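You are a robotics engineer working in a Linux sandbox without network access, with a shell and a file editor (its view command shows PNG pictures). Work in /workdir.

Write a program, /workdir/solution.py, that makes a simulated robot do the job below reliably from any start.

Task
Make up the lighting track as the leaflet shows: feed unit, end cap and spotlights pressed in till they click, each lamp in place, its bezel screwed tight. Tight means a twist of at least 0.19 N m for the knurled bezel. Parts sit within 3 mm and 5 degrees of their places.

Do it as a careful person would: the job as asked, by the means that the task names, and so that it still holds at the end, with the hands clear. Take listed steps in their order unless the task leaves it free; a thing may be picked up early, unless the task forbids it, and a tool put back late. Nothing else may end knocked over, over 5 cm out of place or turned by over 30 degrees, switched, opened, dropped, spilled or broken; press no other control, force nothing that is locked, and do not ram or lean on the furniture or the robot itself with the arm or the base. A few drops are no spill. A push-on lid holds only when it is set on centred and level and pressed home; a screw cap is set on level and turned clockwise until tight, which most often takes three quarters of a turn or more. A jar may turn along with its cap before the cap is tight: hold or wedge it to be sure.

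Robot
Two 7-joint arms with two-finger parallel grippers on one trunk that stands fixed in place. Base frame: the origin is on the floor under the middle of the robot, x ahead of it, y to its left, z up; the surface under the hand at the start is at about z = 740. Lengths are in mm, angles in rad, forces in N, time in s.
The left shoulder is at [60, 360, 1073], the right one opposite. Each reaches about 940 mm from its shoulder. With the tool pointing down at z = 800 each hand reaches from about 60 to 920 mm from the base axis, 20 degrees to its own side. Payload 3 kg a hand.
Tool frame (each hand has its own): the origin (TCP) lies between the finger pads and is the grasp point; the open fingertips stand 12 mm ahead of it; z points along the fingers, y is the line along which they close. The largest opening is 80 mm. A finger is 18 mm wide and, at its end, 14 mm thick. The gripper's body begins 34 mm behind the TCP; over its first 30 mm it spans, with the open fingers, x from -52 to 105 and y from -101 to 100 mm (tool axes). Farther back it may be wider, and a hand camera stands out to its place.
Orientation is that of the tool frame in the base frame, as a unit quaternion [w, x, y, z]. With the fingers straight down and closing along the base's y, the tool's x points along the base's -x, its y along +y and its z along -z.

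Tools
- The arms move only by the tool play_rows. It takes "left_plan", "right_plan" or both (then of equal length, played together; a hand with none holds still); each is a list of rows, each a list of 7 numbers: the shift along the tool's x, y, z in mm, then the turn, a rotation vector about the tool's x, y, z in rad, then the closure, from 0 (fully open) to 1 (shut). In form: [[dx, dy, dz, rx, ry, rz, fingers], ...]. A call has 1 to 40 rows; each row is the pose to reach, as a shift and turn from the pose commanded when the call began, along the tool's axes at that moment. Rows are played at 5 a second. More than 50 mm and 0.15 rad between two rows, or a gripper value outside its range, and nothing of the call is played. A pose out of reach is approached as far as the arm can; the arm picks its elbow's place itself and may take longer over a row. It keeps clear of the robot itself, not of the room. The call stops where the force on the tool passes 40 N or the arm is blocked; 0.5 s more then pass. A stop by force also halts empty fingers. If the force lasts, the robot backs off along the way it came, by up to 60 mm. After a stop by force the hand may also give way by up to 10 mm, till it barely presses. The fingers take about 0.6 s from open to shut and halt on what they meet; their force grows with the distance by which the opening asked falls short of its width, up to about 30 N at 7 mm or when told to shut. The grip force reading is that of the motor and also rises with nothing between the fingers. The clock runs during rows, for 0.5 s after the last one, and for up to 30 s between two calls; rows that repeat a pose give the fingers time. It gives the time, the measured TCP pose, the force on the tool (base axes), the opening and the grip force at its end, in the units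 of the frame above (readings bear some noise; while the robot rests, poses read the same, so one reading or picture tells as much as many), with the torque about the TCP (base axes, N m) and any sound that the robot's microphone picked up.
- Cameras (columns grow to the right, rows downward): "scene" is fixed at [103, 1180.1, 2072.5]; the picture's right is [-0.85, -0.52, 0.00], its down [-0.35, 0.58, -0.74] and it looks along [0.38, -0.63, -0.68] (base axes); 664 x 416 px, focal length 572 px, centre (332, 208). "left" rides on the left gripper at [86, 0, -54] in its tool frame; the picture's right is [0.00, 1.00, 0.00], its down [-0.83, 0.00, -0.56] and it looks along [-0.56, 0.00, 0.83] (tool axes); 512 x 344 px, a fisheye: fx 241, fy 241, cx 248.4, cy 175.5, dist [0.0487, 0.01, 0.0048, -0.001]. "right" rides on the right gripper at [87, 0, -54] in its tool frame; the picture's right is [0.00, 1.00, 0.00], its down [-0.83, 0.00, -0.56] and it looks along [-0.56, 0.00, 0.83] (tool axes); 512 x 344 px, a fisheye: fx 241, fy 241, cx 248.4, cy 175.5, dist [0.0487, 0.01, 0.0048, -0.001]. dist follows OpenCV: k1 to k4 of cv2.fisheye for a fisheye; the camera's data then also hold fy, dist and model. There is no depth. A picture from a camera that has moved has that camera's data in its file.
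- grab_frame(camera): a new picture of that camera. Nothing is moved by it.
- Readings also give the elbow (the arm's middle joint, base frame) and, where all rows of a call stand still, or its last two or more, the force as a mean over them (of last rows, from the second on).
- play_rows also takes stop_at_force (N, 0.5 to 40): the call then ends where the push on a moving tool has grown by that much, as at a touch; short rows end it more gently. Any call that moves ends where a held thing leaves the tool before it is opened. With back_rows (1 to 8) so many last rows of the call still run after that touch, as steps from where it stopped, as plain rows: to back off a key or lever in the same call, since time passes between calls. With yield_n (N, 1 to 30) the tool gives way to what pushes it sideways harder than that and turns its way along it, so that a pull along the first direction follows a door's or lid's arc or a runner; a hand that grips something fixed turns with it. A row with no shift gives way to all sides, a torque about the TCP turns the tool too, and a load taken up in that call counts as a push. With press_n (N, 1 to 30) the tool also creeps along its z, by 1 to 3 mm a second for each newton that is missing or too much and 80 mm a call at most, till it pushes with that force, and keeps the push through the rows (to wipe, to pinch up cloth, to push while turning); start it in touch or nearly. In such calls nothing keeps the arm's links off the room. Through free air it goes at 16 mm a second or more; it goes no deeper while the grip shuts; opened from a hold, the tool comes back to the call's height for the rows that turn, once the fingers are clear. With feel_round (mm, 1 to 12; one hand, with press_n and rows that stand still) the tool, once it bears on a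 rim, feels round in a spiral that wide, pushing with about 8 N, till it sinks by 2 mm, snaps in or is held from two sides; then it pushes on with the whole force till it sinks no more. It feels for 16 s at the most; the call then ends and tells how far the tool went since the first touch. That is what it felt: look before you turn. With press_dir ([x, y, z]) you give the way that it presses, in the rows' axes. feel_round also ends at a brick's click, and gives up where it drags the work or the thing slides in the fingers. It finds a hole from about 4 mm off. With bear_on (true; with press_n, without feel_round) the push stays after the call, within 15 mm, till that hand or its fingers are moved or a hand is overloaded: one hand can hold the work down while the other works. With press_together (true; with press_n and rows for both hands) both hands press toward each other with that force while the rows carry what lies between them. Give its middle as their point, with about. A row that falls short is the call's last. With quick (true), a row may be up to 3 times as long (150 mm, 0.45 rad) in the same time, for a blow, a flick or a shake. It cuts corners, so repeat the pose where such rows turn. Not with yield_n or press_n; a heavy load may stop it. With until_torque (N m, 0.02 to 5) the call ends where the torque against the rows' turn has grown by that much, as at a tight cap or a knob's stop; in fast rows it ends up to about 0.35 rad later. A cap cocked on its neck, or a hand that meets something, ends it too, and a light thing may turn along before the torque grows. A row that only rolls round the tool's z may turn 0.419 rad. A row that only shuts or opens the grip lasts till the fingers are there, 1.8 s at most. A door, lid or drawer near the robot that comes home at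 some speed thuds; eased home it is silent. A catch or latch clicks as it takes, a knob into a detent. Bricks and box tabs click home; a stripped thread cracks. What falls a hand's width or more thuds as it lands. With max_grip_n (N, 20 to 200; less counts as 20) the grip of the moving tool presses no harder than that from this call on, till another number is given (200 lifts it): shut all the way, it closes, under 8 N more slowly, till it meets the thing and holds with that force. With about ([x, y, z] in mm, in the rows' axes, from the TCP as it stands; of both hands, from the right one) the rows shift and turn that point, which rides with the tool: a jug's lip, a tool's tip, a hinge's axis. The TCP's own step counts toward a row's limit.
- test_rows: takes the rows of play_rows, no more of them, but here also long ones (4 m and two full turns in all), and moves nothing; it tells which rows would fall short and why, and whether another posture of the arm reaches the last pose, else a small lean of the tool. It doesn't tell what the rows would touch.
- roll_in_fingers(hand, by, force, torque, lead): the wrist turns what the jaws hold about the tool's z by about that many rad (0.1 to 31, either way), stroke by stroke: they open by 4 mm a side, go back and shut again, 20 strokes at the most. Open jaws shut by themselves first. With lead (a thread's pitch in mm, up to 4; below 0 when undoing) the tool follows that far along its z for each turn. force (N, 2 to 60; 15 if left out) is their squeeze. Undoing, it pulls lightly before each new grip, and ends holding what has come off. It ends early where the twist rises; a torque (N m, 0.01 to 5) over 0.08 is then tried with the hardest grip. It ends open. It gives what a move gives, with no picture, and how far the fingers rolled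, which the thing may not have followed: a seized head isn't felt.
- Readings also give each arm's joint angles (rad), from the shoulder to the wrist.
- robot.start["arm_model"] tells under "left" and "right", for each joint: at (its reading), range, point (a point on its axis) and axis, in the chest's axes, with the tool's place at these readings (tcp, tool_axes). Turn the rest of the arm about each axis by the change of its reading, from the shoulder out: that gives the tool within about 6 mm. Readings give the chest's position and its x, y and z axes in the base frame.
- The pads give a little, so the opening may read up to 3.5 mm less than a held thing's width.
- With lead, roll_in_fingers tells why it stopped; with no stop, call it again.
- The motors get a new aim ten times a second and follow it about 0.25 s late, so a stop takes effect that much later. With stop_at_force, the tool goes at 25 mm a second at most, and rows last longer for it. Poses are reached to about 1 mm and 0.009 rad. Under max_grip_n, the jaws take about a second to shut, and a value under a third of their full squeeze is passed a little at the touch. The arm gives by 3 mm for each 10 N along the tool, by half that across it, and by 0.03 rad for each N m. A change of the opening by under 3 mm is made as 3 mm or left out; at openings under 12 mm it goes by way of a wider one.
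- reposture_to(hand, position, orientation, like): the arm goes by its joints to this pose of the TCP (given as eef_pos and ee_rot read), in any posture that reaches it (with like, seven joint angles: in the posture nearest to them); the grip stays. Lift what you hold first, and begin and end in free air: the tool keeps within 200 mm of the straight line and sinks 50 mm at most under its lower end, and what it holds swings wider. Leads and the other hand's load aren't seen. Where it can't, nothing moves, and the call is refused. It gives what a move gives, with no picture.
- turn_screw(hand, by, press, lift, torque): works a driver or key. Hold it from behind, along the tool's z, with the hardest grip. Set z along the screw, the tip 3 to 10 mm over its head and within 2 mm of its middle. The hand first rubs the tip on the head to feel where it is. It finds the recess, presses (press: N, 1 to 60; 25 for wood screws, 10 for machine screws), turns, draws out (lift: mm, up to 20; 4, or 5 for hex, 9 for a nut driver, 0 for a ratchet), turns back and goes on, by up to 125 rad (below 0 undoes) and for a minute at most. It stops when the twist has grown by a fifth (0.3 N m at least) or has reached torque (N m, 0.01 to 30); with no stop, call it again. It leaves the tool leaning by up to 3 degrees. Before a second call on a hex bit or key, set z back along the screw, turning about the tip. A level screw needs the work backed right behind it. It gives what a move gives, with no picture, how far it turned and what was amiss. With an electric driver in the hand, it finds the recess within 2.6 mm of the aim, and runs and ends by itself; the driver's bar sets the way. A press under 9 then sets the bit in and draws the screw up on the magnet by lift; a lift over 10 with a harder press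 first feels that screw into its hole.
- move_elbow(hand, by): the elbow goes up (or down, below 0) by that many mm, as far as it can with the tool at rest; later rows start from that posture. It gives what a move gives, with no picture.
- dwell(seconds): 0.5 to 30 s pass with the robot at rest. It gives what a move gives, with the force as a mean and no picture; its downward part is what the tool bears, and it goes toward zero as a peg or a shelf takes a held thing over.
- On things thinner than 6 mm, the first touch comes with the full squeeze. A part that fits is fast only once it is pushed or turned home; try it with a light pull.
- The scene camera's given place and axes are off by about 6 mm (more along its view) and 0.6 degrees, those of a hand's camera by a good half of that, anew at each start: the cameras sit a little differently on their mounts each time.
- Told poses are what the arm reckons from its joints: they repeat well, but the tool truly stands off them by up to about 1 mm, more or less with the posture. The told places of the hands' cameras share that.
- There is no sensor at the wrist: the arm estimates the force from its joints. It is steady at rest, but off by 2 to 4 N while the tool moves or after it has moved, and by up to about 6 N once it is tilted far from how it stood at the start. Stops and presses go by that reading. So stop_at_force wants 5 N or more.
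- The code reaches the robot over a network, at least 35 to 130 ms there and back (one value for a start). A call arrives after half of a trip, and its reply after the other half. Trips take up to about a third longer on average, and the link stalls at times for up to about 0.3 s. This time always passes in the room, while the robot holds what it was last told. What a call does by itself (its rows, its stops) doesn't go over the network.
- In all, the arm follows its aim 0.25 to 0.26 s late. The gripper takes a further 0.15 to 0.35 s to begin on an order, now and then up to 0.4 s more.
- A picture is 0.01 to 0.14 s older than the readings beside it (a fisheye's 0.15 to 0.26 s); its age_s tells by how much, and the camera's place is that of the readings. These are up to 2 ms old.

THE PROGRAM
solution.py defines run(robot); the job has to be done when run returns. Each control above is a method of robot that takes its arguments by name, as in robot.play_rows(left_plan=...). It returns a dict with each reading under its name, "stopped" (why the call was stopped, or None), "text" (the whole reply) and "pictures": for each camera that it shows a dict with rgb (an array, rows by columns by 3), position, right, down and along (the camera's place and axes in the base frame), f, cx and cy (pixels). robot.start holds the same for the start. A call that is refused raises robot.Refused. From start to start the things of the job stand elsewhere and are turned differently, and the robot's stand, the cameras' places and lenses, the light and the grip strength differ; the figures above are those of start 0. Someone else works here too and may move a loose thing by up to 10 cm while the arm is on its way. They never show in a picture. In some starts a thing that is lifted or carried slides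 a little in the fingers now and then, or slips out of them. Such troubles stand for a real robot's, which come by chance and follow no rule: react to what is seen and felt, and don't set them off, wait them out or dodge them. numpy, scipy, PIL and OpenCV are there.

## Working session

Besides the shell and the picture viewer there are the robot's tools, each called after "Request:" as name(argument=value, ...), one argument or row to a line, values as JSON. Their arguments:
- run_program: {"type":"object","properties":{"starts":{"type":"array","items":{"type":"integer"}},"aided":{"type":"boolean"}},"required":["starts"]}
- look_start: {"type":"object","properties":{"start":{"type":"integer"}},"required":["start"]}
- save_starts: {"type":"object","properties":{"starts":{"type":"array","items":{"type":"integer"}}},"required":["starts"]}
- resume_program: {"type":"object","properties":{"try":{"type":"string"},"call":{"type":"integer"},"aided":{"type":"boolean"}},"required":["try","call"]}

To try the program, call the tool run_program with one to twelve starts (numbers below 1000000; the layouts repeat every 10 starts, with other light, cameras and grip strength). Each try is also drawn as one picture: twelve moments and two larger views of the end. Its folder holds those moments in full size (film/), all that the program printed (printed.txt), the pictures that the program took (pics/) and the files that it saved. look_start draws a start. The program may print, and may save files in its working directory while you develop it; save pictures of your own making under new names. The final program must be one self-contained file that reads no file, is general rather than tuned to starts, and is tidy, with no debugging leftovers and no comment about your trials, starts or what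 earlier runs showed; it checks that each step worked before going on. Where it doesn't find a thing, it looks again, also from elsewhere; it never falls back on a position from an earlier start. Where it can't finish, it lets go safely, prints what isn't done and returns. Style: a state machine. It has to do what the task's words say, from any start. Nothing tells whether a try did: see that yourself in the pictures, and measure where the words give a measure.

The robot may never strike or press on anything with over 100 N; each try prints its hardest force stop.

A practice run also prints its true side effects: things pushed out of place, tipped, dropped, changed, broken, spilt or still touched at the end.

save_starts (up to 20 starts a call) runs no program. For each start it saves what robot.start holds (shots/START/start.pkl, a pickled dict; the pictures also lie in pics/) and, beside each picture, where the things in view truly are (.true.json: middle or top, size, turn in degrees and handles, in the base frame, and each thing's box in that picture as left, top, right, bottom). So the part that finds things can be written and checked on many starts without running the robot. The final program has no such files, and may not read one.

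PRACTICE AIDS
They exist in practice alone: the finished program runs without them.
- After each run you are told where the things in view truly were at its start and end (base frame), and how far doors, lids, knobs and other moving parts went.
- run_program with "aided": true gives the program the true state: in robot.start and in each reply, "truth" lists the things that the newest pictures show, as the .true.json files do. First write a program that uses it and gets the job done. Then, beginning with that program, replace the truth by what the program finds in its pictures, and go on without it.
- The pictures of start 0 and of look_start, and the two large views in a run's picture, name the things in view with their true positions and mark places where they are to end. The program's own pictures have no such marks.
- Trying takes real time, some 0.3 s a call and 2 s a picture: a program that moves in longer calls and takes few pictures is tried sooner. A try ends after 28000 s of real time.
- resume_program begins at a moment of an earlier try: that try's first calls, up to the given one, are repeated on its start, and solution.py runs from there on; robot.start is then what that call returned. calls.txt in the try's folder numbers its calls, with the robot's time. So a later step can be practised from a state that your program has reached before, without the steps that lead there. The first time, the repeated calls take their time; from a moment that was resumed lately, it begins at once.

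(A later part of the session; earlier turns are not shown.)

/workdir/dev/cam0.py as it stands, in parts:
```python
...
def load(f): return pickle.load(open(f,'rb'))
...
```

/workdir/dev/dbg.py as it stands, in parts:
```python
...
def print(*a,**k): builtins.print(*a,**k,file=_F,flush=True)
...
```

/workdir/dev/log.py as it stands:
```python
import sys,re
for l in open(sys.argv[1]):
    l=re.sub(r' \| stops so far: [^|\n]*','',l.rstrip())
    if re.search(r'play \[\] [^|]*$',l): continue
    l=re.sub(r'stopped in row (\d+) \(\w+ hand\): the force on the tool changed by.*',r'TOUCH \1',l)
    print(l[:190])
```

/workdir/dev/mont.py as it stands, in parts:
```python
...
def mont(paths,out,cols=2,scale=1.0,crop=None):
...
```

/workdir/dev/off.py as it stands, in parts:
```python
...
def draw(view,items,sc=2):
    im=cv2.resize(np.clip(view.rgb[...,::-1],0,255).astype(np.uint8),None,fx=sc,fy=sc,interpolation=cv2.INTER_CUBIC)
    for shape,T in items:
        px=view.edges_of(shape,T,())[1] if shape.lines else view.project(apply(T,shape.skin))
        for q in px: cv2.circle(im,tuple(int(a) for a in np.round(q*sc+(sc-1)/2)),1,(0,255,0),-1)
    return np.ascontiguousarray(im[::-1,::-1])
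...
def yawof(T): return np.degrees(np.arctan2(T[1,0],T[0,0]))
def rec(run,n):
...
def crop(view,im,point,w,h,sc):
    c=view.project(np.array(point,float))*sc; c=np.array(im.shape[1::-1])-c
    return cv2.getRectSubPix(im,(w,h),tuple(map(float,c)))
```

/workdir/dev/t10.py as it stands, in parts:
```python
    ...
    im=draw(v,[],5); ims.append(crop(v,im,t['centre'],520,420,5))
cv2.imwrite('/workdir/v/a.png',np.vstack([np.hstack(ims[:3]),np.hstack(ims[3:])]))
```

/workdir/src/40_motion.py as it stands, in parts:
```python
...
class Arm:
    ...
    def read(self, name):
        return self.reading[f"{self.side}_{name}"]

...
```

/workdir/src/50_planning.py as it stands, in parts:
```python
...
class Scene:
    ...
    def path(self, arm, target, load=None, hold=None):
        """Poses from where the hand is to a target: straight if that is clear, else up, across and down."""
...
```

```bash
cd /workdir; python3 dev/log.py runs/015_start41/log.txt | sed -n '8,30p'; python3 dev/log.py runs/015_start37/log.txt | grep -A40 "APPROACH end cap" | head -50 | cut -c1-150; python3 dev/log.py runs/015_start34/log.txt | grep -B8 -A3 "^pink lamp:"; grep -h "width 1[0-9]\.\|width 2[0-3]" runs/015_start*/log.txt
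```

```text
    fit calibrate v9 q0.94 d[-7.  -0.5 -0.4] rot[-0.1 -0.   0.4] at[724.1 148.4 740. ] mount[ 1.  -1.  -3.1][ 0.   0.1 -0.2]
APPROACH feed unit #30 t90.0 left seat at[685.9 438.2 761.9] c0.69 z45 w19.0 tilt0.08 roll1.0
    judge feed unit v13 q0.86 d[-2.1  2.6 -0.8] err[-0.2 -1.3 -0.9] yaw0.1 tilt0.0/0
    judge white spotlight v13 q0.63 d[-2.4  3.3  0.2] err[-1.2 -0.8 -0. ] yaw0.4 tilt0.0/0
    find white spotlight v13 True [649.8 530.9 762.3] err[-1.2 -1.1  0.3] yaw0.4 tilt0.0/0
  grip #33
    #35 l play [8.0] z805.6 F[-0.5, 0.0, 0.7] Mz0.12 w34.9 g0.1
    width 18.9 force 38.2 hold[ 4.3 -0.2 44.4]
  carry #36
  insert #37
    fit held_pose v14 q0.75 d[1.1 0.6 0.1] rot[ 0.5 -0.9  0.1] err[-0.3 -0.3 -0.3] yaw-0.4 tilt1.0/1
    fit insert v14 q0.91 d[0.2 0.  0.1] rot[ 0. -0.  0.] at[724.3 148.4 740.1]
    #40 l play [6.0] z829.7 F[0.0, 1.5, 1.3] Mz-0.3 w18.2 g38.0 | TOUCH 10
    #41 l play [6.0] z829.7 F[0.2, 0.9, 0.1] Mz-0.28 w18.4 g37.6 | TOUCH 4
feed unit: it is stuck 9 mm over its seat
  recover #41
  carry #41
  insert #42
    fit held_pose v15 q0.50 d[ 1.   2.6 -3.4] rot[ 2.2 -1.7 -0.3] err[ 0.2  1.1 -3.3] yaw-13.9 tilt3.5/0
    fit insert v15 q0.91 d[ 0.7 -0.3  0.3] rot[0. 0. 0.] at[724.8 148.1 740.3]
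    #45 l play [6.0] z836.6 F[-0.9, 0.3, -0.6] Mz0.11 w17.2 g37.3 | TOUCH 8
    #46 l play [6.0] z836.4 F[-0.9, 0.7, -0.1] Mz0.1 w17.2 g37.9 | TOUCH 4
feed unit: it is stuck 12 mm over its seat
APPROACH end cap #46 t121.6 left seat at[823.6  11.1 755. ] c1.69 z14 w30.6 tilt0.31 roll-3.0
    judge end cap v16 q0.92 d[ 0.  -3.3 -0.2] err[-0.3 -1.1 -0.4] yaw-0.3 tilt0.0/0
  grip #50
    #52 l play [8.0] z768.4 F[0.7, 0.7, 1.2] Mz-0.15 w46.8 g0.0
    width 30.5 force 32.0 hold[-4.6 -3.9 12.9]
  carry #53
  insert #54
    fit held_pose v17 q0.73 d[-0.7 -0.7 -1.3] rot[-0.3 -0.   0.4] err[-1.4 -0.6 -1.7] yaw0.2 tilt0.4/0
    fit insert v17 q0.92 d[ 0.2 -0.1  0.2] rot[-0.  0. -0.] at[725.3 149.2 740. ]
    #58 l play [6.0] z801.9 F[-1.0, 0.4, 0.9] Mz-0.16 w30.5 g32.2 | TOUCH 9
    #59 l play [6.0] z797.0 F[0.1, 1.4, 0.1] Mz-0.17 w30.5 g32.2 | TOUCH 4
    #60 l play [6.0] z797.2 F[0.6, 1.8, 0.4] Mz-0.11 w30.5 g32.1 | TOUCH 3
end cap: it is stuck 6 mm over its seat
  recover #60
  carry #60
  insert #61
    fit held_pose v18 q0.77 d[-0.4 -0.4 -0.1] rot[-0.4  0.3  0.8] err[-1.3 -1.5 -1.7] yaw0.9 tilt0.9/0
    fit insert v18 q0.90 d[-0.   0.1  0.3] rot[-0.  0. -0.] at[725.  149.3 740.2]
    #64 l play [6.0] z796.9 F[-2.0, 0.7, 0.9] Mz-0.01 w30.5 g32.3 | TOUCH 11
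    #65 l play [6.0] z796.9 F[-1.7, 0.9, 1.6] Mz0.01 w30.5 g31.9 | TOUCH 3
end cap: it is stuck 6 mm over its seat
  recover #65
  carry #65
  insert #66
    fit held_pose v19 q0.90 d[ 0.2 -0.3 -0. ] rot[-0.1  0.4 -0. ] err[-1.3 -1.8 -1.6] yaw0.8 tilt1.1/0
    fit insert v19 q0.92 d[-0.1 -0.2  0.1] rot[ 0. -0.  0.] at[725. 149. 740.]
    #69 l play [6.0] z796.7 F[-1.4, 0.1, -0.6] Mz-0.08 w30.5 g32.3 | TOUCH 11
    #70 l play [6.0] z796.6 F[-0.7, 1.2, 0.7] Mz-0.09 w30.5 g32.1 | TOUCH 3
end cap: it is stuck 6 mm over its seat
  recover #70
  carry #70
  set_down #71
    fit held_pose v20 q0.78 d[-0.1  0.1 -0.5] rot[-0.3 -0.1  0.5] err[-1.5 -1.2 -2.5] yaw1.1 tilt1.4/0
    #73 l play [6.0] z768.4 F[0.7, 0.2, 1.3] Mz-0.12 w30.5 g31.7 | TOUCH 24
    #74 l play [6.0] z768.5 F[0.3, -0.4, 3.0] Mz-0.09 w30.5 g32.0
APPROACH end cap #76 t179.0 left seat at[824.    8.  754.8] c1.72 z14 w30.6 tilt0.31 roll-2.9
    judge end cap v21 q0.92 d[ 1.4  0.5 -0.1] err[-0.7 -0.4 -0.6] yaw0.3 tilt0.0/0
  grip #78
    #80 l play [8.0] z769.3 F[-0.7, 0.1, 1.1] Mz-0.06 w46.3 g0.2
    width 30.2 force 32.0 hold[-5.  -4.  13.9]
  carry #81
  insert #82
    fit held_pose v22 q0.73 d[-0.5 -0.6 -1.5] rot[-0.1  0.2  0. ] err[-1.3 -1.2 -1.4] yaw-0.0 tilt0.6/0
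    fit insert v22 q0.94 d[ 0.  -0.1  0.2] rot[0. 0. 0.] at[725.1 149.1 740.1]
    #85 l play [6.0] z797.6 F[0.1, 0.2, 1.4] Mz-0.05 w30.2 g31.8 | TOUCH 10
    #86 l play [6.0] z792.1 F[-2.1, 2.7, 0.4] Mz0.0 w30.2 g31.5 | TOUCH 5
    #87 l play [6.0] z790.9 F[-5.9, 4.2, 2.3] Mz-0.03 w30.2 g32.0
  press #87
    #88 l play [26.0] z789.7 F[-2.5, 2.9, 1.9] Mz0.0 w30.2 g31.4 | heard: snap | TOUCH 10
  check #89
  grip #155
    #157 r play [8.0] z764.4 F[0.1, -1.0, 1.0] Mz0.04 w54.0 g0.0
    width 37.2 force 27.9 hold[ 0.1 -0.  26.3]
DROP green lamp from [ 714.7 -128.2  829.6] to [ 713. -130.  756.] tilt 0 yaw -112.0 foot [740.0, 772.0] views 56
APPROACH pink lamp #173 t401.1 right [ 580. -180.] at[ 654.9 -283.9  739.9] c1.56 z26 w38.0 tilt0.00 roll0.0
    judge pink lamp v62 q0.92 d[-4.1 -2.6 -0.5] err[-0.2  1.5 -0.8] tilt0.0/0
  grip #175
    #177 r play [8.0] z764.9 F[-1.0, 0.1, 1.2] Mz-0.03 w54.0 g0.0
pink lamp: the fingers closed to 0 mm instead of 38 mm
  recover #178
APPROACH pink lamp #180 t412.8 right [ 580. -180.] at[ 650.8 -286.5  739.4] c1.56 z26 w38.0 tilt0.00 roll0.0
    judge pink lamp v63 q0.00 d[-12.3 -13.4   0. ] err[-64.4  26.2  -0.7] tilt0.0/0
    width 18.8 force 35.3 hold[ 3.6 -0.1 44.8]
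    width 18.7 force 34.2 hold[ 4.3 -0.1 45.1]
    width 18.9 force 29.4 hold[ 3.6 -0.  44.5]
    width 17.9 force 28.1 hold[ 2.9  0.  44.5]
    width 19.0 force 34.3 hold[ 3.7  0.1 44.8]
    width 18.9 force 33.3 hold[ 4.2 -0.4 44.6]
    width 19.0 force 32.1 hold[ 3.3 -0.2 44.8]
    width 18.6 force 43.7 hold[ 3.6  0.1 44.8]
    width 17.5 force 34.5 hold[ 3.1  0.  44.9]
    width 18.8 force 37.2 hold[ 4.1  0.1 44.6]
    width 18.9 force 38.2 hold[ 4.3 -0.2 44.4]
```

```bash
cd /workdir; export OMP_NUM_THREADS=1 OPENBLAS_NUM_THREADS=1; cat > dev/t12.py <<'E'
exec(open('/workdir/dev/off.py').read())
for run in sorted(glob.glob('/workdir/runs/01[345]_*')):
    for f in sorted(glob.glob(run+'/v0[12]*.pkl')):
        r=pickle.load(open(f,'rb'))
        if r['part']!='feed unit' or r['state'] not in('insert','set_down'): continue
        t=[t for t in r['truth'] if t['name']=='track feed unit'][0]
        y=r['tool'][:3,1]; a=np.degrees(np.arctan2(y[1],y[0]))-90
        P=r['tool']@r['hold']
        print(run[-11:],f[-7:-4],f"planned az {(a-yawof(P))%180:.1f} true az {(a-t['yaw'])%180:.1f} opening {r['opening']} tilt {t['tilt']}")
E
timeout 100 python3 dev/t12.py; grep -a -B6 -A1 NATURAL runs/015_start3[68]/log.txt | cut -c1-220
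```

```text
013_start22 014 planned az 127.4 true az 121.4 opening 17.4 tilt 0
014_start20 014 planned az 135.2 true az 117.0 opening 17.5 tilt 0
014_start20 015 planned az 135.2 true az 117.0 opening 17.5 tilt 0
014_start20 016 planned az 135.2 true az 117.5 opening 17.5 tilt 0
014_start20 017 planned az 135.2 true az 117.5 opening 17.5 tilt 0
014_start20 018 planned az 135.2 true az 117.5 opening 17.5 tilt 0
014_start20 019 planned az 135.2 true az 117.5 opening 17.5 tilt 0
014_start27 014 planned az 135.0 true az 134.1 opening 18.9 tilt 0
015_start31 014 planned az 134.9 true az 134.0 opening 18.8 tilt 0
015_start37 014 planned az 135.1 true az 134.6 opening 19.0 tilt 1
015_start40 014 planned az 135.0 true az 134.5 opening 18.8 tilt 0
015_start41 014 planned az 134.8 true az 134.3 opening 18.9 tilt 1
015_start41 015 planned az 134.7 true az 121.1 opening 17.2 tilt 0
015_start41 016 planned az 135.0 true az 120.0 opening 17.2 tilt 1
015_start41 017 planned az 135.8 true az 119.8 opening 17.2 tilt 2
015_start41 018 planned az 135.8 true az 120.3 opening 17.2 tilt 2
015_start41 019 planned az 135.8 true az 120.3 opening 17.2 tilt 2
runs/015_start36/log.txt-APPROACH gold spotlight #81 t206.8 left seat at[639.5 550.5 761.4] c0.11 z81 w52.0 tilt0.00 roll-0.6
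runs/015_start36/log.txt-    judge gold spotlight v30 q0.94 d[-0.1 -0.  -0.3] err[ 0.4  0.5 -0.9] yaw-1.4 tilt0.0/0
runs/015_start36/log.txt-  grip #83
runs/015_start36/log.txt-    #85 l play [8.0] z842.0 F[1.3, -0.4, 0.7] Mz0.13 w67.7 g0.1
runs/015_start36/log.txt-    width 51.0 force 32.7 hold[-0.1 -0.5 81. ]
runs/015_start36/log.txt-    #87 l play [] z897.6 F[0.6, -1.2, 1.0] Mz0.01 w0.0 g0.0 | stopped in row 16 (left hand): the held thing left the tool; the commanded pose is now the measured one
runs/015_start36/log.txt:NATURAL
runs/015_start36/log.txt-DROP gold spotlight from [709.9 286.3 897.6] to [563. 313. 766.] tilt 90 yaw -88.0 foot [731.0, 801.0] views 31
--
runs/015_start38/log.txt-APPROACH orange lamp #155 t365.7 right [ 580. -140.] at[ 684.3 -199.9  739. ] c1.53 z26 w38.0 tilt0.00 roll-0.1
runs/015_start38/log.txt-    judge orange lamp v56 q0.93 d[0.7 0.5 0.1] err[-0.   1.7 -1.1] tilt0.0/0
runs/015_start38/log.txt-  grip #157
runs/015_start38/log.txt-    #159 r play [8.0] z765.7 F[-0.1, -1.7, 1.3] Mz0.24 w53.9 g0.0
runs/015_start38/log.txt-    width 36.8 force 43.6 hold[-0.   0.1 26.7]
runs/015_start38/log.txt-    #161 r play [] z820.6 F[-0.2, -1.9, 1.1] Mz0.19 w27.0 g0.0 | stopped in row 4 (right hand): the held thing left the tool; the commanded pose is now the measured one
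runs/015_start38/log.txt:NATURAL
runs/015_start38/log.txt-DROP orange lamp from [ 679.9 -197.5  820.6] to [ 683. -193.  756.] tilt 0 yaw -71.0 foot [740.0, 772.0] views 57
```

```bash
cd /workdir; export OMP_NUM_THREADS=1 OPENBLAS_NUM_THREADS=1; cat > dev/drops.py <<'E'
exec(open('/workdir/dev/off.py').read())
import re
def drops(pat='015_start*'):
    out=[]
    for f in sorted(glob.glob(f'/workdir/runs/{pat}/log.txt')):
        run=f.split('/')[-2]
        for l in open(f):
            m=re.match(r'DROP (\w+ \w+) from \[(.*?)\] to \[(.*?)\] tilt (\d+) yaw (\S+) .*views (\d+)',l)
            if not m: continue
            n=int(m[6]); ns=[n,n+1]
            while os.path.exists(p:=f'/workdir/runs/{run}/v{ns[-1]+1:03d}.pkl') and pickle.load(open(p,'rb'))['state']=='drop2': ns.append(ns[-1]+1)
            out.append(dict(run=run,name=m[1],at=np.array(m[2].split(),float),c=np.array(m[3].split(),float),tilt=int(m[4]),yaw=float(m[5]),ns=ns))
    return [d for d in out if d['c'][2]>700]
E
cat > dev/t13.py <<'E'
exec(open('/workdir/dev/drops.py').read())
D=[d for d in drops() if d['tilt']>5 and any(k in d['name'] for k in sys.argv[1].split(','))]
ims=[]
for d in D:
    for n in d['ns'][2:][:int(sys.argv[2])]:
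        v,r,S=rec(d['run'],n); sc=float(sys.argv[3])
        im=crop(v,draw(v,[],sc),d['c'],200,200,sc); cv2.putText(im,f"{d['run'][-2:]}.{n} t{d['tilt']}",(2,12),0,0.4,(0,255,0)); ims.append(im)
mont(ims,'/workdir/v/a.png',8)
E
timeout 200 python3 dev/t13.py lamp,bezel,cap 2 2.4
```

```text
(no output)
```

View /workdir/v/a.png

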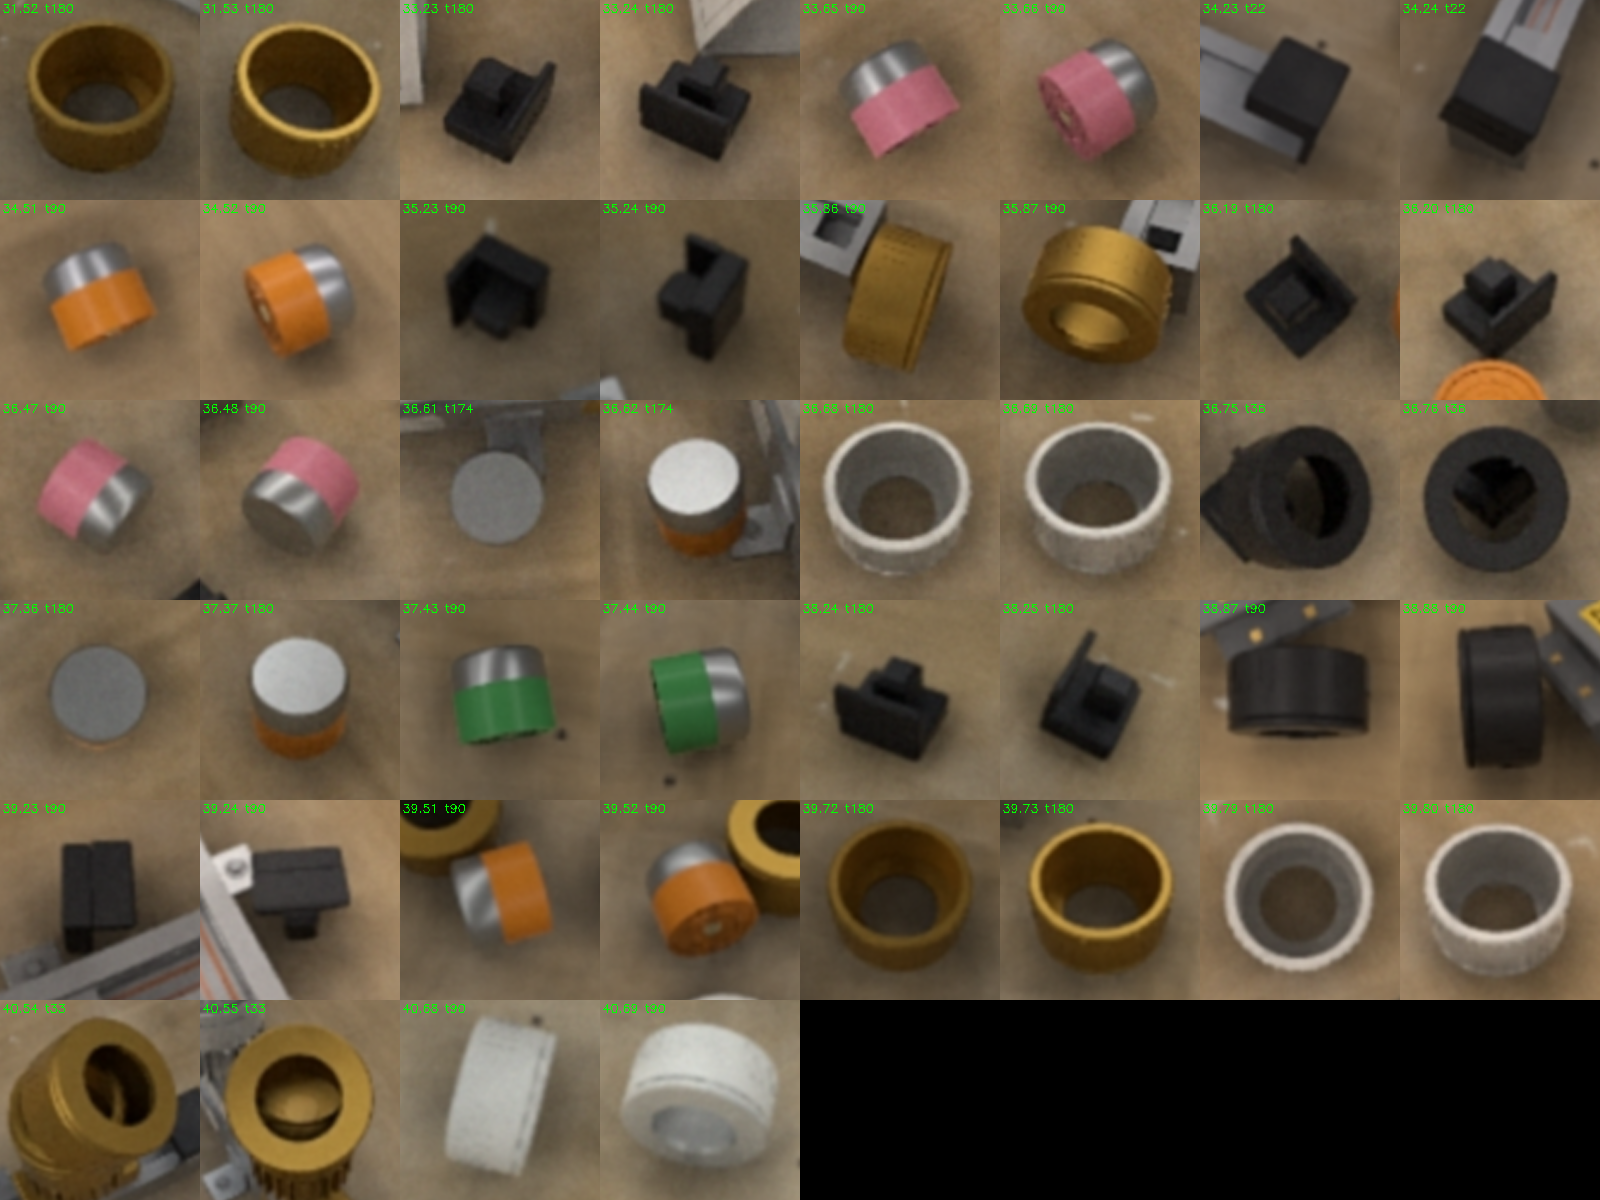

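```bash
cd /workdir; export OMP_NUM_THREADS=1 OPENBLAS_NUM_THREADS=1; timeout 200 python3 dev/t13.py spot,feed 2 1.2
```

```text
(no output)
```

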